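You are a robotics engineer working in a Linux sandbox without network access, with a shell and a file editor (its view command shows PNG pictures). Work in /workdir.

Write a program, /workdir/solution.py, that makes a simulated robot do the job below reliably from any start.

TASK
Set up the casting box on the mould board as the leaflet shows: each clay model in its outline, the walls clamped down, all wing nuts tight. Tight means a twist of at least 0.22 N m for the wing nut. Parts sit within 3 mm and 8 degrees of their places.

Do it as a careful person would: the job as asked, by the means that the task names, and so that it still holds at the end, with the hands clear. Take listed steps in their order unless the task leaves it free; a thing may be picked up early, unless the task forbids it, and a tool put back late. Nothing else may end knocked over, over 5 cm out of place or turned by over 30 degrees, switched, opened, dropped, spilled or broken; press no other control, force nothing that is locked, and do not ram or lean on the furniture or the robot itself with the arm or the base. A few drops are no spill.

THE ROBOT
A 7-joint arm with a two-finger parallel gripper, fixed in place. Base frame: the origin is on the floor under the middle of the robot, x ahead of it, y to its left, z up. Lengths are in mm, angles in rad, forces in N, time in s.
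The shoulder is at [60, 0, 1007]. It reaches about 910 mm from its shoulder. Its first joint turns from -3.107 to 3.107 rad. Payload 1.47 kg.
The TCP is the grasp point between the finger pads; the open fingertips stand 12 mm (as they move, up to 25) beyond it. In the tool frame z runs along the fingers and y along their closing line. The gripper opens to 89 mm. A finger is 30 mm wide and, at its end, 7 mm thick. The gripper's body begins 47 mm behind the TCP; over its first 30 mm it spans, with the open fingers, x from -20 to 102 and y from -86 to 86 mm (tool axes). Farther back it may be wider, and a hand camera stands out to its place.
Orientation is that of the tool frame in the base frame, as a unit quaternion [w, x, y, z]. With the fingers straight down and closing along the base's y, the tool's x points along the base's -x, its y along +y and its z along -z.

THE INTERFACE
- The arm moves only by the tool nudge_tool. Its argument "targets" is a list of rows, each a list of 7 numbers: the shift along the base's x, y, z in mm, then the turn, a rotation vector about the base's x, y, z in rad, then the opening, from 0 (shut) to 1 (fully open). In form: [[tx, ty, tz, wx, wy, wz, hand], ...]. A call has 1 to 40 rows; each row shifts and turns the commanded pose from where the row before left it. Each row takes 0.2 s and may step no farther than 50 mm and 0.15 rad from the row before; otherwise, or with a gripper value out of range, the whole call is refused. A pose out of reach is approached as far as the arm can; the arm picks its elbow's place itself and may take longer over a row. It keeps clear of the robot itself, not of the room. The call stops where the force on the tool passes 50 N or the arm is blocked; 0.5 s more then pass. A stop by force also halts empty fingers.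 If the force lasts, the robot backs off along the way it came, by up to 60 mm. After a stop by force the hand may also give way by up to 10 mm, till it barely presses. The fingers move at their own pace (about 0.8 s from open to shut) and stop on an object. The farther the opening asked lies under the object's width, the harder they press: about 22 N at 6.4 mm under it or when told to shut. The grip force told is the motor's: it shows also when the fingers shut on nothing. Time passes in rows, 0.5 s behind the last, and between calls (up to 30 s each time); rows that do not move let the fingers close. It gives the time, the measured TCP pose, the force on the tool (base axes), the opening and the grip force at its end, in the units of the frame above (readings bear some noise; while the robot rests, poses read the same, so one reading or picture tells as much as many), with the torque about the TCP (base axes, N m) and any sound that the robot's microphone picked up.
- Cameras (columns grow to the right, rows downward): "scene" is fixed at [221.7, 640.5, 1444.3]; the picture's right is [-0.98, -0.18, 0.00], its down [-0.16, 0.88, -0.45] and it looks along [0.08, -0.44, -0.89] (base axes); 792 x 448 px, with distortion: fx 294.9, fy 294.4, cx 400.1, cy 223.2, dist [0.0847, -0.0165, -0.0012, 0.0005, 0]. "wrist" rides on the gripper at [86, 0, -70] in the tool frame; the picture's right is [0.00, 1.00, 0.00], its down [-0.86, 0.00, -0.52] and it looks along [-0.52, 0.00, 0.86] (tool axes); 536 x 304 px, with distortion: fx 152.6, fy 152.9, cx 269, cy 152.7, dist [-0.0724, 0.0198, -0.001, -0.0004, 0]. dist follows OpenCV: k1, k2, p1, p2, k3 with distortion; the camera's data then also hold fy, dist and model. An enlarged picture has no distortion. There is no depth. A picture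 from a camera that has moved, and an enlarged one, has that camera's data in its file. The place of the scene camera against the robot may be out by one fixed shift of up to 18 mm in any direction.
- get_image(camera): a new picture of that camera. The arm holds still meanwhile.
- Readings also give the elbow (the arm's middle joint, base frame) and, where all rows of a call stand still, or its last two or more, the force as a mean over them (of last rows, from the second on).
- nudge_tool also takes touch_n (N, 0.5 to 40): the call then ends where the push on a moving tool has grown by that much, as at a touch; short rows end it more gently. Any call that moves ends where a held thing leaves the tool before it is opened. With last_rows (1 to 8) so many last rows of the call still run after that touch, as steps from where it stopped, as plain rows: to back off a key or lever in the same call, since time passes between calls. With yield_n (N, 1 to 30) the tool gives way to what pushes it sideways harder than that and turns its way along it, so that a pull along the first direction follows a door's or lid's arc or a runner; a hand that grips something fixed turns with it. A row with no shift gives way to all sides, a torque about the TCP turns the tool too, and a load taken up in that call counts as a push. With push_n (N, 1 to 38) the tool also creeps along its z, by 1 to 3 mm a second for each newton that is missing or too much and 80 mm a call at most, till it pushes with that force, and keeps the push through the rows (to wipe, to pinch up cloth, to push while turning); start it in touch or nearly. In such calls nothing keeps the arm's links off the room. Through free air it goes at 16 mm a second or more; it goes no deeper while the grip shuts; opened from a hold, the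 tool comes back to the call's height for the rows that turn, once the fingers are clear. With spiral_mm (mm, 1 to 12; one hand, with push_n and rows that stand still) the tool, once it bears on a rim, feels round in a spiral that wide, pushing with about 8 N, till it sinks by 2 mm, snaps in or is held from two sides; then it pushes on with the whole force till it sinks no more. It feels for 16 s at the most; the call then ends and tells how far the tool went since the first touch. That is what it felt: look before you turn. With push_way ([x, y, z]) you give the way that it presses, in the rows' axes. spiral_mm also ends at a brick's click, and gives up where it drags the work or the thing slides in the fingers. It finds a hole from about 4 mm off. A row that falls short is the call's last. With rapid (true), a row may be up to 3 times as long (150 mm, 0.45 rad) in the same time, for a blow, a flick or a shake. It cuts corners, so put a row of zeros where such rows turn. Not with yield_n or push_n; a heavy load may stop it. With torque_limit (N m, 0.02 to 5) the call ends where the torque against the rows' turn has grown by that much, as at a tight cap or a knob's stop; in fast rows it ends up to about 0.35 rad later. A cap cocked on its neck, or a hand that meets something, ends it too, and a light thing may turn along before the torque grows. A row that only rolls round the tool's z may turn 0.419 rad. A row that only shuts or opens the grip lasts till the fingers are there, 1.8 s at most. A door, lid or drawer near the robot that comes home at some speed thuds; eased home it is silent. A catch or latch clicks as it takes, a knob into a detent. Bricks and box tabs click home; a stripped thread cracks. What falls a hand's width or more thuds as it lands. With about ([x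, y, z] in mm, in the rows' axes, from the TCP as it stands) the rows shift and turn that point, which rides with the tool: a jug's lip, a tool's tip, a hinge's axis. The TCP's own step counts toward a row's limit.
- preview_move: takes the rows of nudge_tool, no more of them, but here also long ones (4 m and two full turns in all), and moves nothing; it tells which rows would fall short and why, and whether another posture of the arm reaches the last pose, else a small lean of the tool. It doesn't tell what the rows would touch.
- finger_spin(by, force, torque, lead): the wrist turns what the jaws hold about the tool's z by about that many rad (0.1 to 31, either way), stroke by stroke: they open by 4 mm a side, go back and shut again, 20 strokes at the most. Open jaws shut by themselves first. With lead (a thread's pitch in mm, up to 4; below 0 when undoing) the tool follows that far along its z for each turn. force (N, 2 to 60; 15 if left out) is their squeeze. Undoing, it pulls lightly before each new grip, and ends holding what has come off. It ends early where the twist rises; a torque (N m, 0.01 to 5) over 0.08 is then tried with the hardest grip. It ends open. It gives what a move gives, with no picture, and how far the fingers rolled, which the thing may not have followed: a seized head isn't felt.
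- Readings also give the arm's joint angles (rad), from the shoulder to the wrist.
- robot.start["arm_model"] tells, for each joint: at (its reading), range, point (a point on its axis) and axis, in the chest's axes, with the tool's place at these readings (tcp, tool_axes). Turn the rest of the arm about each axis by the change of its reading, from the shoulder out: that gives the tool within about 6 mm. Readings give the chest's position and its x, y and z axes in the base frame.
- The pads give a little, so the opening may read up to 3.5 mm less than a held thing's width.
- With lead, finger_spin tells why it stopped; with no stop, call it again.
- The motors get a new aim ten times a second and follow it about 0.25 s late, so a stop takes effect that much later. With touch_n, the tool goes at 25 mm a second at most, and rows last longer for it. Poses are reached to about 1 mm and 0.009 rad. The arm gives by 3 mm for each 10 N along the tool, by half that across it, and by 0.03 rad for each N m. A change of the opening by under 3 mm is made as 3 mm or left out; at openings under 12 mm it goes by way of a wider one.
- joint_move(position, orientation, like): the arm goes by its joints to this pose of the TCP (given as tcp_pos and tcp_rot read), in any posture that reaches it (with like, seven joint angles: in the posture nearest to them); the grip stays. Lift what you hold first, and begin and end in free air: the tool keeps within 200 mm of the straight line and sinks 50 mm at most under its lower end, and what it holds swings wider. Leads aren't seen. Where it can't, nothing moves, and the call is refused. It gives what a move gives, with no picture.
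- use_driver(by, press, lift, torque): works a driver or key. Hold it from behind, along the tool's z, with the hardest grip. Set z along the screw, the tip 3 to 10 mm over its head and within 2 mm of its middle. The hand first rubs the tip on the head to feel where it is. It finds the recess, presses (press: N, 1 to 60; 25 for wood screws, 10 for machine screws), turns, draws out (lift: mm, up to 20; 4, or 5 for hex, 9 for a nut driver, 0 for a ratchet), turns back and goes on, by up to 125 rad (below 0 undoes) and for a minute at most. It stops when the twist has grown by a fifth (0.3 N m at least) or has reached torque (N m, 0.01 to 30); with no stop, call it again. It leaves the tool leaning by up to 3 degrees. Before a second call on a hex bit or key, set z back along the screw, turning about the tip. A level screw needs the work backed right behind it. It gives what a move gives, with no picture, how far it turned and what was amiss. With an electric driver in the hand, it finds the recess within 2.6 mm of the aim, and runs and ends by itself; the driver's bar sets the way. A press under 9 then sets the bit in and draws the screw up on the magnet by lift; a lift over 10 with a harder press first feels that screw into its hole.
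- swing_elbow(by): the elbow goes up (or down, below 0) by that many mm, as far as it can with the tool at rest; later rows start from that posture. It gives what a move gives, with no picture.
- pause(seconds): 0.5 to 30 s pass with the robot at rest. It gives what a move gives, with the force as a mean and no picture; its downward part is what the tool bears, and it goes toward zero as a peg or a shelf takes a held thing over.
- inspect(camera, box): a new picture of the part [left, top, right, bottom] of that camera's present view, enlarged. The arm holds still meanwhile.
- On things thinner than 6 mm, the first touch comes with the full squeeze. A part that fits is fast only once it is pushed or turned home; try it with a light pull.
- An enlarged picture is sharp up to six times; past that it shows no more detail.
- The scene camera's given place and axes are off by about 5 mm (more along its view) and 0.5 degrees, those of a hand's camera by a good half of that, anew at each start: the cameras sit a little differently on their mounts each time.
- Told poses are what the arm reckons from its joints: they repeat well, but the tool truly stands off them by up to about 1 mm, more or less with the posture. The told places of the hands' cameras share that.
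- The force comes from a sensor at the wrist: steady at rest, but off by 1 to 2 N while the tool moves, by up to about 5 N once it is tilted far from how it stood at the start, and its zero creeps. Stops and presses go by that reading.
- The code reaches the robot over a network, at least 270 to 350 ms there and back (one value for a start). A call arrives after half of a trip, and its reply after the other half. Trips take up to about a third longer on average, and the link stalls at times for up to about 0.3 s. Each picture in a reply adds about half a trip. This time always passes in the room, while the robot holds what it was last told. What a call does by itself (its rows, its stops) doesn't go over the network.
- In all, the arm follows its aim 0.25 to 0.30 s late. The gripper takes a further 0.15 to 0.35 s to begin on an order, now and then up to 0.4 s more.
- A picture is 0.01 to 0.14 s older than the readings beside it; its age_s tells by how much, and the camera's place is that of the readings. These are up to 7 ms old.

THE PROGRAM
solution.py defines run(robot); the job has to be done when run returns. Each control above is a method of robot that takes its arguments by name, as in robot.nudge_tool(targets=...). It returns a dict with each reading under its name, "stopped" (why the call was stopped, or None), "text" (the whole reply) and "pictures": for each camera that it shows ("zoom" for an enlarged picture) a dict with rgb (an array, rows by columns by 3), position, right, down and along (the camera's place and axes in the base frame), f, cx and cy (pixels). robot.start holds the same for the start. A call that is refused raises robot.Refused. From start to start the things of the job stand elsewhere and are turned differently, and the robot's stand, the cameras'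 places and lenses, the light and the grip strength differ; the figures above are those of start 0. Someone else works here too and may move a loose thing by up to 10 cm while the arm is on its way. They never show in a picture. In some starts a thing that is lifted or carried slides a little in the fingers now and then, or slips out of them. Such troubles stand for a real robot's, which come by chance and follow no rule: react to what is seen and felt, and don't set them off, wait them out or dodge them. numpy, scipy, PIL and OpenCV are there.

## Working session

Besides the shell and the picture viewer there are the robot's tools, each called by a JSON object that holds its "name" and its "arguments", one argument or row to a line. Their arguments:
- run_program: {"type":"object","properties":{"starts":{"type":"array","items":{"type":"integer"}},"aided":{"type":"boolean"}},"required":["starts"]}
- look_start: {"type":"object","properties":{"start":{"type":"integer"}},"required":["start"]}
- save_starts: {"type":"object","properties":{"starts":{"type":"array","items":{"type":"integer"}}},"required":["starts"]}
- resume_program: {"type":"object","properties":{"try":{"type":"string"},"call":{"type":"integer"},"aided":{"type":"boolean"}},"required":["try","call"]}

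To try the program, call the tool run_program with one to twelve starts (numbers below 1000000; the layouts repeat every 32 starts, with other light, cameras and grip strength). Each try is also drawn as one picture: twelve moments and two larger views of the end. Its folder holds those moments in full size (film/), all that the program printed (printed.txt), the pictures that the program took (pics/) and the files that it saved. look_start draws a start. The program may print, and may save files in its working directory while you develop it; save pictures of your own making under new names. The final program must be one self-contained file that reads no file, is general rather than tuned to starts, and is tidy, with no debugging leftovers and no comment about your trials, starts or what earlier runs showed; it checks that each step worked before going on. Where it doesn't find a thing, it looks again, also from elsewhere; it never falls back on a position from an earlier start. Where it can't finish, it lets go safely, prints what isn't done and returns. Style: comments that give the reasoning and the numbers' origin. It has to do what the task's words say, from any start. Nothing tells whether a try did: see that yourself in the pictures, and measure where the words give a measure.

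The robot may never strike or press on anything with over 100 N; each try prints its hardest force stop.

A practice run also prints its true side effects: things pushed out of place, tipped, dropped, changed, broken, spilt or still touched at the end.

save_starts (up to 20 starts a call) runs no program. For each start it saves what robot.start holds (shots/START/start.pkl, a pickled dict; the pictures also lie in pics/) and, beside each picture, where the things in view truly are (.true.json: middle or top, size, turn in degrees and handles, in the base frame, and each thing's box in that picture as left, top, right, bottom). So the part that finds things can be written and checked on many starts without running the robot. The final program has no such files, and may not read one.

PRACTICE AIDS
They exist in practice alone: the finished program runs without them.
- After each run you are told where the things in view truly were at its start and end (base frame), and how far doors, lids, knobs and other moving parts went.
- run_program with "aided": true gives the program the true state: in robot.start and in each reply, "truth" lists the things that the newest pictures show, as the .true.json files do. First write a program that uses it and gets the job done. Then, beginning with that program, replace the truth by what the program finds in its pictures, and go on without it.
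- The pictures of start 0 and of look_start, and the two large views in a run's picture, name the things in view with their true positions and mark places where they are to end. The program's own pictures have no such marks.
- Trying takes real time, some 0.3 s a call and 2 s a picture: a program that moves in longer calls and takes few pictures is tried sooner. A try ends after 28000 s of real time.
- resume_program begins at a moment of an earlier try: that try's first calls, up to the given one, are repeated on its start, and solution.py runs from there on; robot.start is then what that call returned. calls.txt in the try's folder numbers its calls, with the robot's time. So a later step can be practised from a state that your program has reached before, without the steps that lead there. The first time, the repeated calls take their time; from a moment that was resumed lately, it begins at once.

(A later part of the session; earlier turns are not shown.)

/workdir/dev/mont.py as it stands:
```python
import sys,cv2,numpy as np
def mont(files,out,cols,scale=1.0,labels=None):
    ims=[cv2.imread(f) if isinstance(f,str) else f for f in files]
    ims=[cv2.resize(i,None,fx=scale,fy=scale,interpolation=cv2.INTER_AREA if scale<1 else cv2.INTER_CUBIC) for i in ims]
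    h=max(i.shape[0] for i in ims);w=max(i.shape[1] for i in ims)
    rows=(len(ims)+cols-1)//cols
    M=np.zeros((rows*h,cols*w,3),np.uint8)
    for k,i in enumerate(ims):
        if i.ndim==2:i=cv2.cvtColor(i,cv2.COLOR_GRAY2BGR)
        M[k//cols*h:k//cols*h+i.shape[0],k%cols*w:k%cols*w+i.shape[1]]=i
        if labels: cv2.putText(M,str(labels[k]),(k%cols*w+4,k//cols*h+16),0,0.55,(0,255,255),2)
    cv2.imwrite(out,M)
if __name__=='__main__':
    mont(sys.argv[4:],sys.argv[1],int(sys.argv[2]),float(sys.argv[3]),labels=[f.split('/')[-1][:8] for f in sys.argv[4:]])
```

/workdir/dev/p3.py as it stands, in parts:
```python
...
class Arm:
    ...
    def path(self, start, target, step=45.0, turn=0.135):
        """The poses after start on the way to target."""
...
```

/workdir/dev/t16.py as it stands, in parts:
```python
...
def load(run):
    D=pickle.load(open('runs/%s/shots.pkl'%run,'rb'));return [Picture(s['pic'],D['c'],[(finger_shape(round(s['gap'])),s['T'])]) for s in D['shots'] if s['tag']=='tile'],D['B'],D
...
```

```bash
cd /workdir && cat dev/p2.py dev/p3.py
```

```text
# ---------------------------------------------------------------------------
# The kit. Its sizes were measured in close-ups from the hand camera.
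# Board frame: origin in the middle of its top, x along the long grooves,
# y toward the row of animals.
# ---------------------------------------------------------------------------
BOARD_HALF, BOARD_THICK = (142.0, 137.0), 18.0
GROOVE_X, GROOVE_Y, GROOVE_HALF, GROOVE_DEPTH = 100.0, 72.0, 5.25, 6.0
STUD_Y, STUD_TOP = 118.0, 84.2
STUDS = [(sx * GROOVE_X, sy * STUD_Y) for sy in (1, -1) for sx in (-1, 1)]
MODEL_THICK, WALL_HEIGHT, BAR_THICK, WASHER_THICK = 12.0, 52.0, 12.0, 8.0
WALL_TOP = WALL_HEIGHT - GROOVE_DEPTH
NUT_HEIGHT, NUT_SPAN, NUT_HUB = 21.0, 42.0, 8.0
PITCH = 1.25    # the studs are M8


def leaf_outline():
    t = np.linspace(-1, 1, 25)[:-1]
    half = np.c_[12.8 * (1 - t * t) ** 0.75, 22.8 * t]
    return [np.vstack([half, -half])]


# Each model's place on the board and the convex pieces of its outline.
MODELS = {
    "owl": ((-60, 32), [oval(0, -6, 17), oval(0, 9, 16, 11)] + mirrored([(15.6, 23.6), (15.4, 11), (5.2, 18)])),
    "bear": ((0, 32), [oval(0, -3, 19, 17)] + mirrored(oval(14, 13, 7, sides=24))),
    "pig": ((60, 32), [oval(0, -2, 19, 17)] + mirrored([(19.8, 19.6), (17.4, 4), (4.3, 13)])),
    "paw": ((-60, -32), [oval(0, -6.2, 17, 14), rect(-12, 12, 0, 13)]
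            + mirrored(oval(14.8, 5.6, 6.7, 7.8, 24), oval(6, 14.7, 6.2, 6.9, 24))),
    "heart": ((0, -32), [np.array([(0, -20.9), (18, -0.1), (0, 7), (-18, -0.1)])] + mirrored(oval(9.5, 7, 11))),
    "leaf": ((60, -32), leaf_outline()),
}


def wall_shape(half_length, slot, slots_up):
    """A 9 mm board with two slots, 10.7 mm wide and half its height deep, chamfered at their mouths."""
    a, b, c, h = slot - 5.35, slot + 5.35, 2.0, WALL_HEIGHT
    pieces = [np.array([(-a, 0), (a, 0), (a, h - c), (a - c, h), (c - a, h), (-a, h - c)]),
              rect(-half_length, half_length, 0, 25.4)]
    pieces += mirrored([(b, 0), (half_length, 0), (half_length, h), (b + c, h), (b, h - c)])
    return Shape([(p if slots_up else (0, h) + p * (1, -1), -4.5, 4.5, STANDING) for p in pieces],
                 step=2.0, bevel=0.3)


def bar_shape():
    t = np.linspace(0, np.pi / 2, 6)
    corner = np.c_[128.5 + 4.5 * np.cos(t), 7.5 + 4.5 * np.sin(t)]
    outline = np.vstack([corner, corner[::-1] * (-1, 1), -corner, corner[::-1] * (1, -1)])
    return Shape([(outline, 0, BAR_THICK)], [(s * STUD_Y, 0, BAR_THICK, 4.75, 1) for s in (1, -1)],
                 step=2.5, bevel=0.15)


def nut_shape():
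    """The origin is in the middle of the hub's foot, the wings spread along x."""
    wing = [(7, 1), (12.1, 2), (NUT_SPAN / 2, 9.9), (NUT_SPAN / 2, NUT_HEIGHT), (12.9, NUT_HEIGHT), (7, 11)]
    return Shape([(oval(0, 0, NUT_HUB, sides=28), 0, 10.9)] + [(w, -2, 2, STANDING) for w in mirrored(wing)],
                 [(0, 0, 0, 4.25, -1), (0, 0, 10.9, 4.25, 1)], step=1.0, bevel=0.15)


def board_shape():
    def fields(half, groove):
        return [(-half, -groove - GROOVE_HALF), (GROOVE_HALF - groove, groove - GROOVE_HALF),
                (groove + GROOVE_HALF, half)]

    x, y = BOARD_HALF
    prisms = [(rect(-x, x, -y, y), -BOARD_THICK, -GROOVE_DEPTH)]
    prisms += [(rect(*a, *b), -BOARD_THICK, 0) for a in fields(x, GROOVE_X) for b in fields(y, GROOVE_Y)]
    return Shape(prisms, step=3.0, bevel=0.3)


SHAPES = {name: Shape([(p, 0, MODEL_THICK) for p in pieces]) for name, (_, pieces) in MODELS.items()}
SHAPES.update({
    "long wall": wall_shape(124.0, GROOVE_X, True),
    "short wall": wall_shape(96.0, GROOVE_Y, False),
    "bar": bar_shape(),
    "washer": Shape([(oval(0, 0, 11), 0, WASHER_THICK)], [(0, 0, WASHER_THICK, 4.6, 1)], bevel=0.3),
    "nut": nut_shape(),
    # The leaflet is an A3 sheet on a card stand, leaning back by 25 degrees.
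    "leaflet": Shape([([(-97, 0), (97, 0), (29, 269)], -210, 210, flat(0, 0, 0, np.pi / 2) @ STANDING)], step=5.0),
    "tub": Shape([(oval(0, 0, 62), 0, 99), (oval(0, 0, 65), 99, 110)], step=4.0),
})
BOARD = board_shape()
# A stud ends in a 1 mm chamfer.
STUD = Shape([(oval(0, 0, 3.95, sides=20), 0, STUD_TOP - 1)], [(0, 0, STUD_TOP, 3.0, 1)], step=2.0)


class Outlines:
    """The lines printed on the board, which run 1.5 mm outside the models. They are fitted like a shape."""
    lines = True

    def __init__(self):
        points, tangents = [], []
        for name, (place, _) in MODELS.items():
            shape = SHAPES[name]
            foot = np.flatnonzero(shape.face_b[:, 2] < -0.5)
            line = shape.point[foot] + 1.5 * shape.face_a[foot]
            clear = np.linalg.norm(line[:, None] - shape.point[foot], axis=2).min(1) > 1.45
            points.append(line[clear] + (*place, 0))
            tangents.append(shape.tangent[foot][clear])
        self.point, self.tangent = np.vstack(points), np.vstack(tangents)

    def edges_seen(self, T, picture, screens=()):
        return np.flatnonzero(picture.shows(apply(T, self.point), 4))


OUTLINES = Outlines()

# ---------------------------------------------------------------------------
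# The hand and the arm.
# ---------------------------------------------------------------------------
FULL_GAP = 88.7
FINGERS_DOWN = pose(turn=(0, np.pi, 0))


def tip_length(gap):
    """How far the fingertips stand beyond the TCP: they swing on 55 mm links, from 12 out to 25 mm."""
    return np.sqrt(55.0 ** 2 - (gap / 2 - 8.9) ** 2) - 30.0


def box_points(x, y, z, step):
    """Points on the faces of a box, at most step apart."""
    axes = [np.linspace(a, b, int(abs(b - a) / step) + 2) for a, b in (x, y, z)]
    points = np.stack(np.meshgrid(*axes), -1).reshape(-1, 3)
    return points[(np.isclose(points, points.min(0)) | np.isclose(points, points.max(0))).any(1)]


def finger_boxes(gap):
    """A finger is 32 mm wide, 7 mm thick over its last 18 mm and 12 mm thick above."""
    tip = tip_length(gap)
    return [((-16, 16), (side * gap / 2, side * (gap / 2 + thick)), (tip - top, tip - bottom))
            for side in (1, -1) for thick, bottom, top in ((7, 0, 18), (12, 18, 45))]


@functools.lru_cache(None)
def finger_shape(gap):
    return Shape([(rect(*x, *y), *z) for x, y, z in finger_boxes(gap)], step=20)


@functools.lru_cache(None)
def finger_points(gap):
    return np.vstack([box_points(*box, 3.0) for box in finger_boxes(gap)])


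@functools.lru_cache(None)
def body_points(gap):
    """The rest of the hand in the tool frame, as measured in pictures of it."""
    tip = tip_length(gap)
    boxes = [((-22, 22), (-51, 51), (-90, -47)), ((-37, 37), (-51, 51), (-190, -90)),
             ((-57, -34), (-30, 30), (-120, -78)),    # the cable box
             ((69, 107), (-19, 19), (-103, -64)), ((37, 90), (-10, 10), (-150, -95))]    # camera and bracket
    boxes += [((-14, 14), (side * gap / 2, side * (gap / 2 + out)), (tip - 90, tip - above))    # the links
              for side in (1, -1) for out, above in ((20, 42), (31, 56), (42, 68))]
    return np.vstack([box_points(*box, 10.0) for box in boxes])


# The last links, in the tool frame with the wrist at 0: the sixth joint lies 247 mm behind
# the TCP and 76 mm toward the robot.
WRIST_POINTS = np.vstack([box_points((-45, 45), (-45, 45), (-290, -190), 12.0),
                          box_points((-121, -45), (-75, 75), (-292, -202), 12.0)])


class Failed(Exception):
    """A step didn't work."""


class Arm:
    def __init__(self, robot):
        self.robot = robot
        self._read(robot.start)
        self.aim = self.T
        self.hand = min(1.0, self.gap / FULL_GAP)
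        model, chest = robot.start["arm_model"], np.array(robot.start["chest position"])
        self.zero, self.limits = np.array(model["at"]), np.array(model["range"])
        self.points, self.axes = np.array(model["point"]) + chest, unit(model["axis"])
        self.shoulder = self.points[0]
        self.home = pose(np.array(model["tcp"]) + chest)
        self.home[:3, :3] = Rotation.from_matrix(np.array(model["tool_axes"]).T).as_matrix()

    def _read(self, reply):
        w, x, y, z = reply["tcp_rot"]
        self.T = pose(reply["tcp_pos"], Rotation.from_quat([x, y, z, w]).as_rotvec())
        self.gap, self.joints = reply["finger_gap"], np.array(reply["joint angles"])
        self.force, self.torque = np.array(reply["force"]), np.array(reply["wrist_torque"])
        self.stopped, self.text = reply["stopped"], reply["text"]
        return reply

    def call(self, control, **arguments):
        reply = self._read(getattr(self.robot, control)(**arguments))
        if control != "nudge_tool":
            self.aim = self.T
        return reply

    # A tool pose is described by the bearing, radius and height of the TCP about the shoulder,
    # the wrist's angle, and the lean from the vertical. Paths that are straight in these
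    # keep the same distance from the robot and never cross the wrist's end stop.
    def polar(self, T):
        x, y = T[:2, 3] - self.shoulder[:2]
        bearing, axis = np.arctan2(y, x), np.cross(-UP, T[:3, 2])
        lean = unit(axis) * np.arctan2(np.linalg.norm(axis), -T[2, 2])
        yaw = yaw_of(pose(turn=-lean) @ T @ FINGERS_DOWN)
        return np.r_[bearing, np.hypot(x, y), T[2, 3], wrap(bearing - yaw - np.pi), lean[:2]]

    def cartesian(self, polar):
        bearing, radius, z, wrist, *lean = polar
        x, y = self.shoulder[:2] + radius * np.array([np.cos(bearing), np.sin(bearing)])
        return pose((x, y, z), (*lean, 0)) @ flat(0, 0, 0, bearing - wrist - np.pi) @ FINGERS_DOWN

    def radius(self, point):
        return np.linalg.norm(point[:2] - self.shoulder[:2])

    def posture(self, T):
        """The joints for a tool pose with the elbow straight up (third joint at 0); None if out of reach."""
        bearing, radius, _, wrist, *_ = self.polar(T)
        bend = np.interp(radius, (200, 700), (2.9, 0.9))
        q = np.array([bearing, 1.35 - 0.6 * bend, 0, bend, 0, 1.0, wrist])
        for _ in range(25):
            turns = Rotation.from_rotvec(self.axes * (q - self.zero)[:, None]).as_matrix()
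            chain, axes, points = np.eye(4), [], []
            for R, axis, point in zip(turns, self.axes, self.points):
                axes.append(chain[:3, :3] @ axis)
                points.append(apply(chain, point))
                chain = chain @ np.vstack([np.c_[R, point - R @ point], (0, 0, 0, 1)])
            tool = chain @ self.home
            # Lengths count in units of 300 mm, about a link, to be of a size with the angles.
            error = difference(T, tool, np.eye(3)) / (300, 300, 300, 1, 1, 1)
            if np.linalg.norm(error) < 1e-3:
                inside = (q > self.limits[:, 0] + 0.02).all() and (q < self.limits[:, 1] - 0.02).all()
                return q if inside and q[3] > 0.6 else None    # the arm is stretched straight at 0.4
            J = np.c_[np.cross(axes, tool[:3, 3] - points) / 300, axes].T
            J[:, 2] = 0
            q = q + np.clip(J.T @ np.linalg.solve(J @ J.T + 1e-3 * np.eye(6), error), -0.4, 0.4)
        return None

    def path(self, start, target, step=45.0, turn=0.135):
        """The poses after start on the way to target."""
        a, b = self.polar(start), self.polar(target)
        b[0] = a[0] + wrap(b[0] - a[0])
        length = np.linalg.norm(target[:3, 3] - start[:3, 3])
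        if length < 80 and np.linalg.norm(rotvec(target @ inv(start))) < 0.3:
            way = difference(target, start, np.eye(3))
            n = int(max(length / step, np.linalg.norm(way[3:]) / turn)) + 1
            return [stepped(start, way * (i + 1) / n, np.eye(3)) for i in range(n)]
        d = b - a
        length = np.linalg.norm([d[0] * max(a[1], b[1]), d[1], d[2]])
        n = int(max(length / step, np.hypot(d[0] - d[3], 1.5 * np.linalg.norm(d[4:])) / turn) * 1.05) + 1
        return [self.cartesian(a + d * (i + 1) / n) for i in range(n)]

    def rows(self, steps, **options):
        rows = [[*map(float, step), float(self.hand)] for step in steps]
        for i in range(0, len(rows), 40):
            self.call("nudge_tool", targets=rows[i:i + 40], **options)
            for row in rows[i:i + 40]:
                self.aim = stepped(self.aim, np.array(row[:6]), np.eye(3))
            if self.stopped:
                self.aim = self.T
                break

    def follow(self, poses, rest=2, **options):
        """Moves through the poses; rest rows at the end let the lagging motors arrive."""
        steps = [difference(b, a, np.eye(3)) for a, b in zip([self.aim] + poses, poses)]
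        self.rows(steps + [np.zeros(6)] * rest, **options)

    def move(self, target, step=45.0, turn=0.135, **options):
        self.follow(self.path(self.aim, target, step, turn), **options)

    def error(self, target):
        way = difference(target, self.T, np.eye(3))
        return np.linalg.norm(way[:3]), np.linalg.norm(way[3:])

    def set_gap(self, gap):
        self.hand = float(np.clip(gap / FULL_GAP, 0, 1))
        self.rows([np.zeros(6)] * 2)

    def straighten(self):
        """Brings the elbow back over the arm's plane; the tool stays where it is."""
        q = self.posture(self.T)
        if q is not None:
            x, y, z, w = Rotation.from_matrix(self.T[:3, :3]).as_quat()
            self.call("joint_move", position=self.T[:3, 3].tolist(), orientation=[w, x, y, z], like=q.tolist())
```

```bash
cd /workdir && cat dev/p4.py dev/p5.py dev/e6.py dev/all.py dev/t16.py
```

```text
# ---------------------------------------------------------------------------
# Finding the board, and calibrating the hand camera on it.
# ---------------------------------------------------------------------------
TABLE_HEIGHTS = (710.0, 740.0, 770.0)    # what work tables measure; the board's size tells the true one


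def plan_view(picture, image, frame, half, step):
    """The image as it lies on the xy plane of a frame, and which of its cells are in view."""
    x, y = np.meshgrid(*(np.arange(-h, h + 0.01, step) for h in half))
    points = apply(frame, np.dstack([x, y, 0 * x]))
    return picture.sample(image, picture.project(points)), picture.shows(points, 2)


def spot_board(picture, around, reach):
    """The best match of a white plate with four grey grooves in a wide picture: (correlation, pose)."""
    step, half = 5.0, 215.0
    whiteness = np.sqrt(picture.rgb.min(2).astype(np.float32))
    x, y = np.meshgrid(*[np.arange(-half, half + 0.01, step / 2)] * 2)
    best = (-1.0, None)
    for z in np.add(TABLE_HEIGHTS, BOARD_THICK):
        view, seen = plan_view(picture, whiteness, flat(*around[:2], z), [reach + half] * 2, step)
        view = np.where(seen, view, np.median(whiteness)).astype(np.float32)
        for yaw in np.radians(np.arange(0, 180, 4)):
            u, v = np.abs(x * np.cos(yaw) + y * np.sin(yaw)), np.abs(y * np.cos(yaw) - x * np.sin(yaw))
            beyond = np.maximum(u - BOARD_HALF[0], v - BOARD_HALF[1])
            groove = (np.abs(u - GROOVE_X) < GROOVE_HALF) | (np.abs(v - GROOVE_Y) < GROOVE_HALF)
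            plate = cv2.GaussianBlur((beyond < 0) * (1 - 0.5 * groove), (0, 0), 1)[::2, ::2]
            area = beyond[::2, ::2] < 14    # the plate and a dark rim of table round it
            plate = (plate - plate[area].mean()) * area
            match, mean, square = (cv2.matchTemplate(image, kernel.astype(np.float32), cv2.TM_CCORR)
                                   for image, kernel in ((view, plate), (view, area / area.sum()),
                                                         (view * view, area / area.sum())))
            match /= np.linalg.norm(plate) * np.sqrt(area.sum() * (square - mean * mean).clip(1))
            _, score, _, cell = cv2.minMaxLoc(match)
            if score > best[0]:
                best = score, flat(*(around[:2] + step * np.array(cell) - reach), z, yaw)
    return best


def fit_outlines(picture, guesses, reach):
    """The board's pose as one close picture shows it, if it lies within reach of one of the guesses."""
    shifts = grid((1, 0, 0), (0, 1, 0), reach, reach, 1.5)
    fits = [refine(OUTLINES, T, [picture], (8, 8, 15, 0.02, 0.02, 0.1), reaches=(3.5, 2.5, 1.8, 1.2, 0.8, 0.6))
            for T in sweep(OUTLINES, guesses, shifts, [picture], 1.0, keep=4)]
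    return max(fits, key=lambda fit: fit.support)


def calibrate(pictures, boards):
    """The camera's correction and the board's pose with which all pictures agree.

    boards: the board's pose as each picture shows it without a correction.
    """
    start = flat(*np.mean([T[:3, 3] for T in boards], axis=0), yaw_of(boards[0]))
    matches = []
    for picture, T in zip(pictures, boards):
        points = apply(T, OUTLINES.point)
        uv, normals, weight = picture.find_edges(points, OUTLINES.tangent @ T[:3, :3].T, 0.6, lines=True)
        good = (weight > 0.3) & picture.shows(points, 4)
        matches.append((picture, OUTLINES.point[good], uv[good],
                        normals[good] / picture.pixels_per_mm(points[good])[:, None]))

    def unpack(x):
        return pose(x[:3], x[3:6]), stepped(start, x[6:], np.eye(3))

    def misses(x):
        correction, board = unpack(x)
        out = []
        for picture, points, uv, normals in matches:
            picture.correct(correction)
            out.append(((picture.project(apply(board, points)) - uv) * normals).sum(1))
        return np.concatenate(out)

    # The board lies level: its two tilts stay at 0.
    free = np.delete(np.eye(12), (9, 10), axis=1) * ([1] * 3 + [0.01] * 3 + [1] * 3 + [0.01])
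    solution = optimize.least_squares(lambda x: misses(free @ x), np.zeros(10), loss="soft_l1", f_scale=0.3)
    return (*unpack(free @ solution.x), np.sqrt(np.mean(misses(free @ solution.x) ** 2)))


# ---------------------------------------------------------------------------
# Finding things that rest on a level surface: their outlines are matched against
# a plan view of the pictures' edges, and the best matches are fitted in full.
# ---------------------------------------------------------------------------
PLAN_STEP = 1.5


class Rest:
    """One way for a shape to rest on a surface at z = 0, centred on the z axis."""

    def __init__(self, kind, turn=np.eye(4), period=2 * np.pi, lift=0.0, by_foot=False):
        """period: the turn about the vertical after which it looks the same. by_foot: match its foot's edges."""
        self.kind, self.shape = kind, SHAPES[kind]
        vertices = apply(turn, self.shape.vertices)
        x, y = apply(turn, self.shape.middle)[:2]
        self.T = shifted(turn, (-x, -y, lift - vertices[:, 2].min()))
        shape, R = self.shape, turn[:3, :3]
        if by_foot:
            edges = np.flatnonzero(shape.point[:, 2] < 0.1)
        else:
            edges = shape.edges_from(apply(inv(self.T), (1, 2, 5000)))
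            edges = edges[np.maximum(shape.face_a[edges] @ R[2], shape.face_b[edges] @ R[2]) > 0.1]
        points, tangents = apply(self.T, shape.point[edges]), shape.tangent[edges] @ R.T
        self.level = 2 * round(np.median(points[:, 2]) / 2)
        near = (np.abs(points[:, 2] - self.level) < 8) & (np.abs(tangents[:, 2]) < 0.7)
        self.points = points[near] @ (1, 1j, 0)
        self.ways = np.exp(2j * np.angle(tangents[near] @ (1, 1j, 0)))
        # Turns are tried so finely that the outline's tips move by 3 mm.
        self.yaws = np.linspace(0, period, int(period * np.abs(self.points).max() / 3) + 1, endpoint=False)


def edge_field(pictures, frame, half):
    """The edges on a frame's plane as complex numbers: strength from 0 to 1, and twice their direction."""
    total, count = 0, 0
    for picture in pictures:
        tone, seen = plan_view(picture, picture.tone, frame, half, PLAN_STEP)
        gx, gy = (cv2.Sobel(tone, -1, i, 1 - i, scale=1 / 8) for i in (1, 0))
        field = ((gy - 1j * gx) ** 2).sum(2)
        strength = np.sqrt(np.abs(field)) + 1e-6
        total, count = total + seen * field / strength / (strength + 0.3), count + seen
    return ndimage.gaussian_filter(total / np.maximum(count, 1), 0.8).astype(np.complex64)


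class Search:
    """Looks for shapes on the plane of a frame, within half (x, y) of its origin."""

    def __init__(self, pictures, frame, half):
        self.pictures, self.frame, self.half = pictures, frame, np.array(half, float)
        self.spectra = {}

    def matches(self, rest, keep):
        """The poses at which the outline matches best, with their scores."""
        if rest.level not in self.spectra:
            field = edge_field(self.pictures, self.frame @ flat(0, 0, rest.level), self.half)
            self.spectra[rest.level] = fft.fft2(field, [fft.next_fast_len(n) for n in field.shape])
        spectrum = self.spectra[rest.level]
        best, best_yaw = np.zeros(spectrum.shape, np.float32), np.zeros(spectrum.shape, np.float32)
        for yaw in rest.yaws:
            cells = np.round(-rest.points * np.exp(1j * yaw) / PLAN_STEP)
            template = np.zeros_like(spectrum)
            np.add.at(template, (cells.imag.astype(int) % best.shape[0], cells.real.astype(int) % best.shape[1]),
                      np.conj(rest.ways * np.exp(2j * yaw)) / len(cells))
            score = fft.ifft2(fft.fft2(template) * spectrum).real
            best_yaw[score > best] = yaw
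            best = np.maximum(best, score)
        found = []
        for _ in range(keep):
            _, score, _, (x, y) = cv2.minMaxLoc(best)
            place = flat(*(PLAN_STEP * np.array((x, y)) - self.half), 0, best_yaw[y, x])
            found.append((score, self.frame @ place @ rest.T))
            cv2.circle(best, (x, y), int(max(8, np.abs(rest.points).max() / 4) / PLAN_STEP), 0, -1)
        return found

    def find(self, rests, keep, screens=()):
        """Fits of the best matches, the best supported first."""
        matches = [(score, rest.shape, T) for rest in rests for score, T in self.matches(rest, keep)]
        fits = []
        for score, shape, T in sorted(matches, key=lambda m: -m[0])[:keep * len(rests)]:
            picture = max(self.pictures, key=lambda p: len(shape.edges_seen(T, p, screens)) ** 2
                          * p.pixels_per_mm(T[:3, 3]))
            fit = refine(shape, T, [picture], (5, 5, 0.3, 0.003, 0.003, 0.2), screens=screens,
                         reaches=(3.5, 2.5, 1.8, 1.2, 0.8))
            fit.score = score
            fits.append(fit)
        return sorted(fits, key=lambda fit: -fit.support)


# A nut that lies on its side rolls onto one wing, by 14.7 degrees.
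RESTS = {name: [Rest(name, period=np.pi if name == "leaf" else 2 * np.pi)] for name in MODELS}
RESTS.update({
    "long wall": [Rest("long wall", period=np.pi, lift=6.0)],    # in the rack
    "short wall": [Rest("short wall", period=np.pi, lift=6.0)],
    "bar": [Rest("bar", period=np.pi)],
    "washer": [Rest("washer", period=0)],
    "nut": [Rest("nut", pose(turn=(0, roll, 0)) @ STANDING) for roll in (0.257, -0.257)]
           + [Rest("nut", period=np.pi)],
    "leaflet": [Rest("leaflet", by_foot=True)],
    "tub": [Rest("tub", period=0, by_foot=True)],
})


# ---------------------------------------------------------------------------
# What stands on the table, as a map of heights.
# ---------------------------------------------------------------------------
class Heights:
    """The highest top within a margin of each square millimetre of the table."""
    HALF = 1000

    def __init__(self, things, table, centre, margin):
        self.corner = centre[:2] - self.HALF
        self.map = np.full((2 * self.HALF,) * 2, table, np.float32)
        prisms = [apply(T, corners) for shape, T in things for corners in shape.corners]
        for corners in sorted(prisms, key=lambda c: c[:, 2].max()):
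            hull = np.round(16 * cv2.convexHull((corners[:, :2] - self.corner).astype(np.float32))).astype(np.int32)
            top = float(max(table, corners[:, 2].max()))
            cv2.fillConvexPoly(self.map, hull, top, shift=4)
            cv2.polylines(self.map, [hull], True, top, int(2 * margin), shift=4)

    def at(self, points):
        x, y = np.round(points[..., :2] - self.corner).astype(int).clip(0, 2 * self.HALF - 1).T
        return self.map[y, x]

    def room(self, points):
        """How far the points could sink."""
        return (points[:, 2] - self.at(points)).min()
import pickle
np.set_printoptions(precision=2,suppress=True,linewidth=200)
SIGHT=np.array([-np.sin(0.17),0,np.cos(0.17)])
class J:
    def __init__(s,robot):
        s.robot=robot;s.arm=Arm(robot);s.lens=robot.start['pictures']['wrist'];s.mount=inv(s.arm.T)@told_camera(s.lens);s.correction=np.eye(4);s.shots=[]
    def look(s,points,tag=''):
        C=s.arm.T@s.mount
        lens=Picture({**s.lens,'position':C[:3,3],'right':C[:3,0],'down':C[:3,1],'along':C[:3,2]},s.correction)
        size=np.array(lens.rgb.shape[1::-1]);uv=lens.project(points).clip(0,size)
        half=size/2*np.clip(((uv.max(0)-uv.min(0)+4)/size).max(),1/6,1);c=np.clip((uv.min(0)+uv.max(0))/2,half,size-half)
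        d=s.robot.inspect(camera='wrist',box=[int(round(v)) for v in (*(c-half),*(c+half))])['pictures']['zoom']
        s.shots.append(dict(tag=tag,pic=d,T=s.arm.T,gap=s.arm.gap,q=s.arm.joints));return Picture(d,s.correction)
    def view(s,point,height,wrist=0,out=0,side=0):
        a=s.arm;b=a.polar(flat(*point)@FINGERS_DOWN);lean=out*np.array([np.sin(b[0]),-np.cos(b[0])])+side*np.array([np.cos(b[0]),np.sin(b[0])])
        T=a.cartesian([*b[:3],wrist,*lean]);ray=T[:3,:3]@SIGHT
        return shifted(T,-T[:3,:3]@s.mount[:3,3]+ray*height/ray[2])
def run(robot):
    j=J(robot);a=j.arm
    sc,B=max([spot_board(Picture(robot.start['pictures'][c],np.eye(4)),a.shoulder,800) for c in('scene','wrist')],key=lambda r:r[0]);print(sc,B[:3,3])
    a.set_gap(FULL_GAP)
    field=lambda B,m:apply(B,[(x*(84+m),y*(58+m),0) for x in(-1,1) for y in(-1,1)])
    T=j.view(B[:3,3],260,0,0.17);a.move(T);print(a.joints,a.error(T));a.call('swing_elbow',by=200);print(a.joints,a.error(T),a.text[-300:]);a.move(T)
    p=j.look(field(B,40),'first')
    f=fit_outlines(p,[B@flat(0,0,z,k+d) for k in(0,np.pi) for z in(-24,-12,0,12,24) for d in np.radians([-4,-2,0,2,4])],36);print(f.T[:3,3],yaw_of(f.T),f.support)
    B=flat(*f.T[:3,3],yaw_of(f.T));P=[p];F=[f.T]
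    for w,o,sd in ((2.3,0,0),(1.1,0,.3),(0,.5,0),(-1.1,0,-.3),(-2.3,0,0),(0,-.15,0)):
        T=j.view(B[:3,3],215,w,o,sd);a.move(T);print(T[:3,3],a.joints,np.array(a.error(T))*[1,1000])
        p=j.look(field(B,12),'cal');f=fit_outlines(p,[B@flat(0,0,z) for z in(-5,0,5)],15);print('  ',f.T[:3,3],f.support,f.count);P.append(p);F.append(f.T)
    c,B,r=calibrate(P,F);print('cal',c[:3,3],np.degrees(rotvec(c)),B[:3,3],np.degrees(yaw_of(B)),r);j.correction=c
    for x,y in ((0,250),(-400,250),(-400,-60),(0,-60),(400,-60),(400,250)):
        t=apply(B,(x,y,-18))
        for o in (.35,.45,.55,.65,.75,.85):
            T=j.view(t,320,0,o)
            if a.posture(T) is not None and a.posture(shifted(T,20*unit(np.r_[(t-a.shoulder)[:2],0]))) is not None:break
        else:
            T=j.view(t,320,0,0)
        a.move(T);print(x,y,o,T[:3,3],a.joints,np.array(a.error(T))*[1,1000],a.stopped)
        j.look(apply(B,[(x+u*215,y+v*170,-18) for u in(-1,1) for v in(-1,1)]),'tile')
    pickle.dump(dict(shots=j.shots,c=c,B=B),open('shots.pkl','wb'))
import pickle,sys,json,glob,time,os
_here=os.path.dirname(os.path.abspath(__file__))
for _f in sorted(glob.glob(_here+'/p[0-9].py')): exec(compile(open(_f).read(),_f,'exec'))
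from mont import mont
np.set_printoptions(precision=2,suppress=True,linewidth=200)
def draw(pic,items,screens=(),k=2,crop=None):
    im=cv2.resize(pic.rgb[...,::-1],None,fx=k,fy=k,interpolation=cv2.INTER_CUBIC)
    for sh,T in items:
        s=sh.edges_seen(T,pic,screens)
        for u in (pic.project(apply(T,sh.point[s]))+.5)*k-.5: cv2.circle(im,(int(round(u[0])),int(round(u[1]))),1 if k>1 else 0,(0,255,0),-1)
    if crop: im=im[:,crop[0]*k:crop[1]*k]
    return im
def truth(n):
    out={}
    for f in glob.glob('shots/%d/pics/*.true.json'%n):
        for t in json.load(open(f))['things']: out[(t['name'],tuple(t['centre']))]=t
    return list(out.values())
from all import *
def load(run):
    D=pickle.load(open('runs/%s/shots.pkl'%run,'rb'));return [Picture(s['pic'],D['c'],[(finger_shape(round(s['gap'])),s['T'])]) for s in D['shots'] if s['tag']=='tile'],D['B'],D
N={'long wall':2,'short wall':2,'bar':2,'washer':4,'nut':4}
if __name__=='__main__':
  for run in sys.argv[1:]:
    P,B,D=load(run);n=int(run.split('start')[1]);tr=truth(n)
    S=Search(P,B@flat(0,130,-18),(630,360))
    for k in RESTS:
        t=time.time();fits=S.find(RESTS[k],N.get(k,1)+3);o=[]
        for f in fits[:N.get(k,1)+3]:
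            c=apply(f.T,SHAPES[k].middle);near=min(tr,key=lambda t:np.linalg.norm(np.array(t['centre'])[:2]-c[:2]));d=np.linalg.norm(np.array(near['centre'])[:2]-c[:2])
            o.append('%.2f/%.2f %s'%(f.support,f.score,'%s:%.1f'%(near['name'][:7],d) if d<20 else apply(inv(B),c)[:2].round()))
        print(k,'%.1fs'%(time.time()-t),'|'.join(o))
```

```bash
cd /workdir && cat dev/e2.py dev/e3.py dev/e4.py dev/x0.py dev/e1.py; ls runs runs/014_start0 runs/014_start0/pics
```

```text
def D(A,B): return (difference(A,B,np.eye(3))*[1,1,1,1000,1000,1000]).round(1)
def lying(cx,cy,yaw,roll): return flat(cx,cy,747.5,yaw)@pose(turn=(0,roll,0))@STANDING@pose((0,0,-10))
def run(robot):
    print(list(robot.start.keys()))
    x=X(robot);a=x.a
    a.straighten()
    for (wx,wy),sy in (((601,162),1),((662.3,26.2),-1)):
        sh=SHAPES['washer'];T0=flat(wx,wy,739.3);G=a.cartesian(np.r_[a.polar(T0@FINGERS_DOWN)[:3],0,0,0]);G[2,3]=739.3+1.5+25
        a.set_gap(40);x.over(G,900);a.move(shifted(G,(0,0,40)));print('err',D(a.T,a.aim))
        p=x.zoom(cube(T0,sh,12),'w');f=refine(sh,sweep(sh,[T0],grid((1,0,0),(0,1,0),6,6,1),[p],1)[0],[p],[5,5,.4,.003,.003,.001]);print('washer',f.T[:3,3],f.support);T0=f.T
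        G[:2,3]=T0[:2,3];a.move(G,step=12);print('err',D(a.T,a.aim));a.set_gap(0);x.log('grip');H=inv(a.T)@T0
        a.move(shifted(a.aim,(0,0,30)),step=10)
        goal=B0@flat(100,sy*118,58);goal=goal@flat(0,0,0,min(np.arange(0,6.28,.1),key=lambda k:abs(a.polar(goal@flat(0,0,0,k)@inv(H))[3])))
        x.over(goal@inv(H),900);a.move(shifted(goal@inv(H),(0,0,34)),step=12);print('err',D(a.T,a.aim))
        p=x.zoom(cube(a.T@H,sh,14),'wh');Tt=p.told@inv(x.mount)
        f=refine(sh,Tt@H,[p],[2,1,.7,.03,.05,.001],axes=Tt[:3,:3],screens=[(fingers(a.gap+2),Tt)]);print('inhand',difference(f.T,Tt@H,Tt[:3,:3])*[1,1,1,57,57,57],f.support,f.count)
        H[:3,3]=(inv(Tt)@f.T)[:3,3]
        a.move(shifted(goal@inv(H),(0,0,30)),step=2);print('err',D(a.T,a.aim))
        a.move(shifted(goal@inv(H),(0,0,-4)),step=2,touch_n=3);x.log('touch');print((inv(goal)@a.T@H)[:3,3])
        T1=a.T;a.rows([[0]*6]*3);x.log('rest');a.rows([[0,0,2,0,0,0]]+[[0]*6]*2);x.log('up2')
        a.set_gap(a.gap+14);a.move(shifted(a.aim,(0,0,60)),step=20);print('err',D(a.T,a.aim))
        x.zoom(cube(goal,sh,25),'wp')
    sh=SHAPES['nut']
    for (nx,ny,yaw),spot in (((627.7,218.9,-68.4),(601,162)),):
        yaw=np.radians(yaw);c=apply(flat(nx,ny,747.5,yaw)@STANDING,(0,0,10))
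        T0=lying(c[0],c[1],yaw,0)
        def grasp(T0):
            ax=T0[:3,2].copy();ax[2]=0;ax=unit(ax);G=np.eye(4);G[:3,0]=ax;G[:3,2]=-UP;G[:3,1]=np.cross(-UP,ax);G[:3,3]=T0[:3,3]+24*ax;G[2,3]=739.3+1.2+tip_length(41);return G
        G=grasp(T0);print('wrist',a.polar(G)[3]);a.set_gap(56);x.over(G,900);a.move(shifted(G,(0,0,45)))
        p=x.zoom(cube(T0,sh,12),'n')
        c=sweep(sh,[lying(c[0],c[1],yaw+d,r) for d in (-.1,0,.1) for r in(-.257,.257)],grid((1,0,0),(0,1,0),6,6,1),[p],1,keep=4)
        f=max([refine(sh,T,[p],[5,5,.4,.02,.02,.3],screens=[(fingers(a.gap),a.T)]) for T in c],key=lambda f:f.support);print('nut',f.T[:3],f.support);T0=f.T
        G=grasp(T0);a.move(shifted(G,(0,0,20)),step=12);a.move(G,step=8);x.log('at');a.set_gap(0);x.log('grip');H=inv(a.T)@T0
        a.move(shifted(a.aim,(0,0,40)),step=10);x.log('lifted')
        p=x.zoom(cube(a.T@H,sh,14),'nh');Tt=p.told@inv(x.mount)
        f=refine(sh,Tt@H,[p],[2,1,1,.2,.1,.1],axes=Tt[:3,:3],screens=[(fingers(a.gap+2),Tt)]);print('inhand',difference(f.T,Tt@H,Tt[:3,:3])*[1,1,1,57,57,57],f.support,f.count)
        H=inv(Tt)@f.T;print(H)
        R=a.cartesian(np.r_[a.polar(flat(*spot,0)@FINGERS_DOWN)[:2],880,0,0,0]);x.over(R,880)
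        R=R@pose(turn=(0,np.radians(65),0));print('tool z',R[:3,2],'nut z',(R@H)[:3,2],a.posture(R))
        a.move(R);x.log('tilted');print(a.joints,D(a.T,a.aim))
        low=apply(R@H,sh.vertices)[:,2].min();R=shifted(R,(0,0,739.3-low));print(a.posture(R))
        a.move(shifted(R,(0,0,12)),step=20);x.log('near');print(a.joints,D(a.T,a.aim));x.scene([200,100,360,200])
        a.move(shifted(R,(0,0,-2)),step=1.5,touch_n=2);x.log('touch');print(a.T[2,3]-R[2,3])
        x.zoom(cube(a.T@H,sh,14),'nt')
        a.set_gap(56);x.zoom(cube(a.T@H,sh,14),'no')
        N=a.T@H;a.move(shifted(a.aim,(0,0,100)),step=20)
        N=flat(N[0,3],N[1,3],739.3,yaw_of(N));G=N@flat(0,0,3+tip_length(41),np.pi/2)@FINGERS_DOWN
        if abs(a.polar(G)[3])>1.6:G=G@flat(0,0,0,np.pi)
        a.move(shifted(G,(0,0,110)));a.move(shifted(G,(0,0,45)));x.zoom(cube(N,sh,20),'nu')
    x.save()
def D(A,B): return (difference(A,B,np.eye(3))*[1,1,1,1000,1000,1000]).round(1)
def run(robot):
    x=X(robot);a=x.a
    sh=SHAPES['nut'];N=flat(a.T[0,3],a.T[1,3],739.3,yaw_of(a.T)+np.pi/2)
    p=x.zoom(cube(N,sh,20),'nu')
    c=sweep(sh,[N@flat(0,0,0,d) for d in np.arange(-.6,.6,.1)],grid((1,0,0),(0,1,0),14,14,1),[p],1,keep=3)
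    f=max([refine(sh,T,[p],[5,5,.4,.01,.01,.3],screens=[(fingers(a.gap),a.T)]) for T in c],key=lambda f:f.support);print('nut',f.T[:3,3],yaw_of(f.T),f.support);N=f.T
    N=flat(N[0,3],N[1,3],739.3,yaw_of(N));G=N@flat(0,0,5+tip_length(41),np.pi/2)@FINGERS_DOWN
    if abs(a.polar(G)[3])>1.6:G=G@flat(0,0,0,np.pi)
    a.move(shifted(G,(0,0,20)),step=12);a.move(G,step=8);x.log('at');a.set_gap(0);x.log('grip');H=inv(a.T)@N
    a.move(shifted(a.aim,(0,0,30)),step=10)
    goal=B0@flat(100,118,STUD_TOP);goal=goal@flat(0,0,0,min(np.arange(0,6.28,.1),key=lambda k:abs(a.polar(goal@flat(0,0,0,k)@inv(H))[3]+2.8)))
    x.over(goal@inv(H),900);a.move(shifted(goal@inv(H),(0,0,8)),step=12);print('err',D(a.T,a.aim))
    p=x.zoom(cube(a.T@H,sh,14),'nh');Tt=p.told@inv(x.mount)
    f=refine(sh,Tt@H,[p],[2,1,1,.05,.1,.1],axes=Tt[:3,:3],screens=[(fingers(a.gap+2),Tt)]);print('inhand',difference(f.T,Tt@H,Tt[:3,:3])*[1,1,1,57,57,57],f.support,f.count)
    H=inv(Tt)@f.T
    a.move(shifted(goal@inv(H),(0,0,4)),step=2);print('err',D(a.T,a.aim))
    sink(x,goal,H,1,limit=5)
    x.zoom(cube(a.T@H,sh,14),'nh')
    for i in range(14):
        a.rows([[0,0,0,0,0,-0.4]]+[[0]*6]*1);print(i,'%.2f'%a.joints[6],(inv(goal)@a.T@H)[:3,3],a.force,a.torque,a.stopped)
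    x.zoom(cube(a.T@H,sh,14),'nh')
    x.save()
def run(robot):
    x=X(robot);a=x.a;a.hand=0
    sh=SHAPES['nut'];goal=B0@flat(100,118,STUD_TOP)
    def st(t): print(t,'%.2f'%a.joints[6],(inv(goal)@a.T)[:3,3],a.gap,a.force,a.torque,(a.stopped or '')[:150])
    st('start')
    turn=0
    for k in range(12):
        a.set_gap(52);a.rows([[0,0,0,0,0,np.pi/8]]*8+[[0]*6]*2);st('back');a.set_gap(0);st('shut')
        a.rows([[0,0,-1/8,0,0,-np.pi/8]]*8+[[0]*6]*2,torque_limit=0.12);st('fwd')
        if a.stopped:break
    x.zoom(cube(goal@flat(0,0,-18),sh,14),'nh')
    for k in range(14):
        a.rows([[0,0,0,0,0,-.05]]+[[0]*6]*2);st('small')
        if abs(a.torque[2])>.5:break
    x.zoom(cube(goal@flat(0,0,-18),sh,14),'nh')
    a.set_gap(52);st('open');a.move(shifted(a.T,(0,0,40)))
    x.zoom(cube(goal@flat(0,0,-18),sh,14),'nh')
    x.save()
import pickle
np.set_printoptions(precision=2,suppress=True,linewidth=200)
CAL0=pose([2.118,-0.015,3.671],np.radians([0.114,0.239,-0.345]))
B0=flat(452.0,311.8,757.5,-0.7817)
class X:
    def __init__(s,robot):
        s.r=robot;s.a=Arm(robot);s.shots=[]
        s.mount=inv(s.a.T)@told_camera(robot.start['pictures']['wrist']) if robot.start['pictures'].get('wrist') else None
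        M=np.eye(4);M[:3,:3]=np.array([[0,1,0],[-0.8557,0,-0.5175],[-0.5175,0,0.8557]]).T;M[:3,3]=[87.2,-.4,-69.4];s.mount=M
    def lens(s):
        C=s.a.T@s.mount
        return Picture(dict(rgb=np.zeros((304,536,3),np.uint8),f=152.6,fy=152.9,cx=269,cy=152.7,dist=[-0.0724,0.0198,-0.001,-0.0004,0],position=C[:3,3],right=C[:3,0],down=C[:3,1],along=C[:3,2]),CAL0)
    def zoom(s,pts,tag=''):
        uv=s.lens().project(pts);c=(uv.min(0)+uv.max(0))/2;h=(uv.max(0)-uv.min(0))/2+3
        k=max(h[0]/268,h[1]/152,1/6);h=np.array([268,152])*k;c=np.clip(c,h,[536,304]-h)
        box=[int(round(v)) for v in (*(c-h),*(c+h))]
        d=s.r.inspect(camera='wrist',box=box)['pictures']['zoom']
        s.shots.append(dict(tag=tag,pic=d,T=s.a.T,gap=s.a.gap))
        return Picture(d,CAL0)
    def scene(s,box,tag='scene'):
        d=s.r.inspect(camera='scene',box=box)['pictures']['zoom'];s.shots.append(dict(tag=tag,pic=d,T=s.a.T,gap=s.a.gap))
    def save(s): pickle.dump(s.shots,open('shots.pkl','wb'))
    def log(s,t=''):
        a=s.a;print(t,a.T[:3,3],'gap',a.gap,'F',a.force,'M',a.torque,'stop',a.stopped,[l for l in a.text.split('\n') if not l.split(':')[0] in('t','tcp_pos','tcp_rot','force','wrist_torque','finger_gap','grip_force','joint angles','elbow','chest position','chest axes','mean force',"joints allow a turn about the tool's z of")])
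    def up(s,z=930):
        T=s.a.T.copy();T[2,3]=max(z,T[2,3]);s.a.move(T)
    def over(s,T,z=930):
        s.up(z);T=T.copy();T[2,3]=z;s.a.move(T)
        if abs(s.a.joints[2])>.4:s.a.straighten()
    def exact(s,T):
        for i in range(3):
            s.a.move(T);e=s.a.error(T)
            if e[0]<.25 and e[1]<.003:break
        print('  exact',i,e)
def fingers(gap):
    t=tip_length(gap);g=gap/2
    return Shape([(rect(-16,16,s*g,s*(g+7)),-30,t) for s in(1,-1)]+[(rect(-16,16,s*g,s*(g+11.5)),-30,t-18) for s in(1,-1)],step=9)
def cube(T,shape,m=6): 
    lo,hi=shape.vertices.min(0)-m,shape.vertices.max(0)+m
    return apply(T,[[x,y,z] for x in(lo[0],hi[0]) for y in(lo[1],hi[1]) for z in(lo[2],hi[2])])
def sink(x,goal,H,step,limit=8,n=40,quiet=False):
    a=x.a;f0=a.force[2];out=[]
    for i in range(n):
        a.rows([[0,0,-step,0,0,0]]+[[0]*6]*1);out.append('%.1f:%s'%((inv(goal)@a.T@H)[2,3],(a.force-[0,0,f0]).round(0).astype(int)))
        if a.force[2]-f0>limit:break
    print('   sink',*out)
def wide(x,tag):
    d=x.r.inspect(camera='wrist',box=[68,0,468,304])['pictures']['zoom'];x.shots.append(dict(tag=tag,pic=d,T=x.a.T,gap=x.a.gap));return Picture(d,CAL0)
def run(robot):
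    x=X(robot);a=x.a
    T=a.cartesian([0.6,480,900,0.5,0,0]);a.move(T);a.straighten();a.move(T)
    T=a.T.copy();cum=np.zeros(6)
    for ax,amt in ((0,.4),(1,.4),(2,.4),(5,.004)):
        o=[]
        for s in [1]*6+[-1]*8+[1]*2:
            st=np.zeros(6);st[ax]=s*amt;cum+=st;a.rows([st]+[np.zeros(6)]*2);d=difference(a.T,T,np.eye(3))*[1,1,1,100,100,100];o.append('%.1f/%.1f(%.1f)'%(cum[ax]*(100 if ax==5 else 1),d[ax],np.linalg.norm(np.delete(d,ax))))
        print(ax,*o)
    Y=np.radians(-21.6)
    jobs=[('long wall',flat(233.3,549.1,745.2,Y),B0@flat(0,72,-6),52+3,15),('long wall',flat(216.6,506.4,745.2,Y),B0@flat(0,-72,-6),55,15),
      ('short wall',flat(199.7,464,745.2,Y),B0@flat(100,0,-6,np.pi/2),55,0),('short wall',flat(182.8,421.4,745.2,Y),B0@flat(-100,0,-6,np.pi/2),55,0),
      ('bar',flat(327.3,670.8,739.5,np.radians(-41.3)),B0@flat(100,0,46,np.pi/2),27,25)]
    for name,T0,goal,h,off in jobs:
        sh=SHAPES[name]
        opts=[(flat(0,0,0,k)@flat(-off,0,h)@FINGERS_DOWN,goal@flat(0,0,0,j)) for k in(0,np.pi) for j in (0,np.pi)]
        G,goal=min(opts,key=lambda o:max(abs(a.polar(T0@o[0])[3]),abs(a.polar(o[1]@o[0])[3]))+(5 if name=='bar' and a.posture(T0@o[0]) is None else 0))
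        a.set_gap(28 if 'wall' in name else 42);x.over(T0@G,930 if name!='bar' else 860)
        p=wide(x,name);f=refine(sh,T0,[p],[5,5,.4,.003,.003,.2],screens=[(fingers(a.gap),a.T)]);print(name,f.T[:3,3],np.degrees(yaw_of(f.T)),f.support,f.count);T0=f.T
        a.move(shifted(T0@G,(0,0,30)));a.move(T0@G,step=15);x.log('at');a.set_gap(0);x.log('grip');H=inv(a.T)@T0
        a.move(shifted(a.T,(0,0,30)),step=10);x.log('lifted')
        x.over(goal@inv(H),930 if name!='bar' else 900);hh={'long wall':12,'short wall':58,'bar':44}[name];a.move(shifted(goal@inv(H),(0,0,hh)));x.log('hover')
        p=wide(x,name+'h');Tt=p.told@inv(x.mount)
        f=refine(sh,Tt@H,[p],[2,1,1,.03,.05,.1],axes=Tt[:3,:3],screens=[(fingers(a.gap+2),Tt)]);print('inhand',difference(f.T,Tt@H,Tt[:3,:3])*[1,1,1,57,57,57],f.support,f.count)
        H=inv(Tt)@f.T
        x.exact(shifted(goal@inv(H),(0,0,hh-3)))
        sink(x,goal,H,4 if hh>20 else 2)
        a.set_gap(a.gap+12);x.log('open');a.move(shifted(a.T,(0,0,100)))
        p=wide(x,name+'p');f=refine(sh,goal,[p],[3,3,3,.1,.1,.2],screens=[(fingers(a.gap),a.T)]);print('placed',difference(f.T,goal,goal[:3,:3])*[1,1,1,57,57,57],f.support,f.count)
    x.up();x.save()
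runs:
002_start0
003_start0
004_start0
005_start0
006_start0
007_start0
008_start0
009_start0
010_start0
011_start0
012_start0
013_start0
014_start0
014_start14
014_start4

runs/014_start0:
calls.txt
film
film.png
pics
printed.txt
shots.pkl
solution.py

runs/014_start0/pics:
000_scene.json
000_scene.png
000_wrist.json
000_wrist.png
006_zoom.json
006_zoom.png
009_zoom.json
009_zoom.png
011_zoom.json
011_zoom.png
014_zoom.json
014_zoom.png
016_zoom.json
016_zoom.png
019_zoom.json
019_zoom.png
022_zoom.json
022_zoom.png
024_zoom.json
024_zoom.png
027_zoom.json
027_zoom.png
029_zoom.json
029_zoom.png
032_zoom.json
032_zoom.png
034_zoom.json
034_zoom.png
037_zoom.json
037_zoom.png
```

View /workdir/start0/pics/000_scene.png

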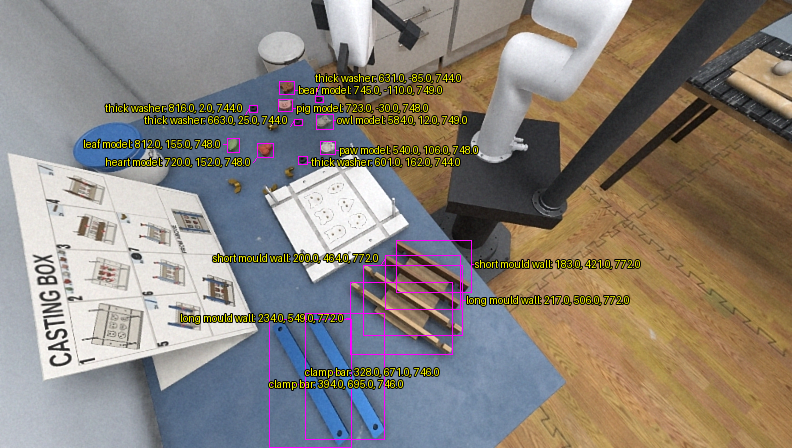

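```bash
cd /workdir && cat dev/mont.py; cat runs/014_start14/printed.txt; python3 - <<'E'
import sys;sys.path.insert(0,'dev')
from all import *
for r in ('014_start14','014_start4'):
    D=pickle.load(open('runs/%s/shots.pkl'%r,'rb'))
    ims=[s['pic']['rgb'][...,::-1] for s in D['shots'] if s['tag']=='tile']
    print([i.shape for i in ims])
    cv2.imwrite('pics/tiles_%s.png'%r,np.vstack([np.hstack(ims[:2]),np.hstack(ims[2:4]),np.hstack(ims[4:6])]))
E
```

```text
import sys,cv2,numpy as np
def mont(files,out,cols,scale=1.0,labels=None):
    ims=[cv2.imread(f) if isinstance(f,str) else f for f in files]
    ims=[cv2.resize(i,None,fx=scale,fy=scale,interpolation=cv2.INTER_AREA if scale<1 else cv2.INTER_CUBIC) for i in ims]
    h=max(i.shape[0] for i in ims);w=max(i.shape[1] for i in ims)
    rows=(len(ims)+cols-1)//cols
    M=np.zeros((rows*h,cols*w,3),np.uint8)
    for k,i in enumerate(ims):
        if i.ndim==2:i=cv2.cvtColor(i,cv2.COLOR_GRAY2BGR)
        M[k//cols*h:k//cols*h+i.shape[0],k%cols*w:k%cols*w+i.shape[1]]=i
        if labels: cv2.putText(M,str(labels[k]),(k%cols*w+4,k//cols*h+16),0,0.55,(0,255,255),2)
    cv2.imwrite(out,M)
if __name__=='__main__':
    mont(sys.argv[4:],sys.argv[1],int(sys.argv[2]),float(sys.argv[3]),labels=[f.split('/')[-1][:8] for f in sys.argv[4:]])
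0.9019700288772583 [415.1 344.8 758. ]
[ 0.71 -0.24  0.05  2.44  0.02  0.77 -0.02] (np.float64(1.253400279344914), np.float64(0.00261764761256027))
[ 0.71 -0.24  0.05  2.44  0.02  0.77 -0.02] (np.float64(1.0381439574668), np.float64(0.00261764761256027)) e: [0.0, -0.04, 0.02]
finger_gap: 88.9
grip_force: 0.1
joint angles: [0.714, -0.239, 0.051, 2.44, 0.024, 0.77, -0.023]
elbow: [44.0, -9.9, 1304.1]
out of reach, approached as far as the arm can: row 1
chest position: [0.1, -0.2, 1007.0]
chest axes: [[1.0, 0.0, 0.0], [0.0, 1.0, 0.0], [0.0, 0.0, 1.0]]
[417.32 345.93 758.  ] -0.7908115225313509 0.9765625
[414.62 395.99 903.58] [ 0.74  0.27  0.11  1.89 -0.03  0.99  2.4 ] [1.78 3.6 ]
   [415.22 347.02 758.26] 0.98046875 512
[408.71 323.65 929.51] [0.45 0.09 0.18 2.05 0.32 1.07 0.79] [1.67 5.69]
   [415.71 345.96 758.49] 0.98046875 512
[333.95 264.21 870.35] [ 0.67 -0.35  0.17  2.93  0.28  0.07 -0.2 ] [0.99 2.61]
   [417.72 345.71 758.22] 0.984375 512
[396.05 338.44 929.69] [ 0.49  0.1   0.44  2.04 -0.39  1.09 -0.74] [1.48 5.57]
   [417.85 346.85 758.46] 0.98046875 512
[467.37 343.   903.58] [ 0.24  0.3   0.5   1.89 -0.17  0.99 -2.25] [1.14 4.47]
   [416.69 348.35 758.15] 0.98046875 512
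[399.7  327.92 917.36] [ 0.48  0.18  0.31  1.95 -0.06  1.18  0.04] [2.   3.22]
   [417.27 346.06 758.34] 0.984375 512
cal [-0.9   1.12 -0.28] [ 0.25 -0.37  0.65] [416.51 347.   758.86] -46.057336517804316 0.2050313702737216
0 250 0.35 [513.62 439.08 965.79] [ 0.51  0.32  0.3   1.76 -0.15  0.73  0.1 ] [1.82 7.25] None
-400 250 0.35 [284.17 697.64 965.79] [ 1.    0.72  0.41  1.18 -0.34  0.95  0.17] [1.56 5.11] None
-400 -60 0.35 [ 89.44 477.36 965.79] [ 0.89 -0.23  0.6   2.36  0.23  0.63 -0.17] [2.03 1.69] None
0 -60 0.35 [290.62 223.75 965.79] [ 0.59 -0.83  0.18  2.81  0.2   0.8  -0.15] [1.69 4.63] None
400 -60 0.35 [534.77  13.23 965.79] [ 0.07 -0.2  -0.04  2.38 -0.02  0.61  0.01] [2.37 5.6 ] None
400 250 0.35 [762.57 199.89 965.79] [ 0.24  0.68  0.07  1.2  -0.06  0.91  0.04] [2.3  8.55] None
[(306, 536, 3), (306, 536, 3), (306, 536, 3), (306, 536, 3), (306, 536, 3), (306, 536, 3)]
[(306, 536, 3), (306, 536, 3), (306, 536, 3), (306, 536, 3), (306, 536, 3), (306, 536, 3)]
```

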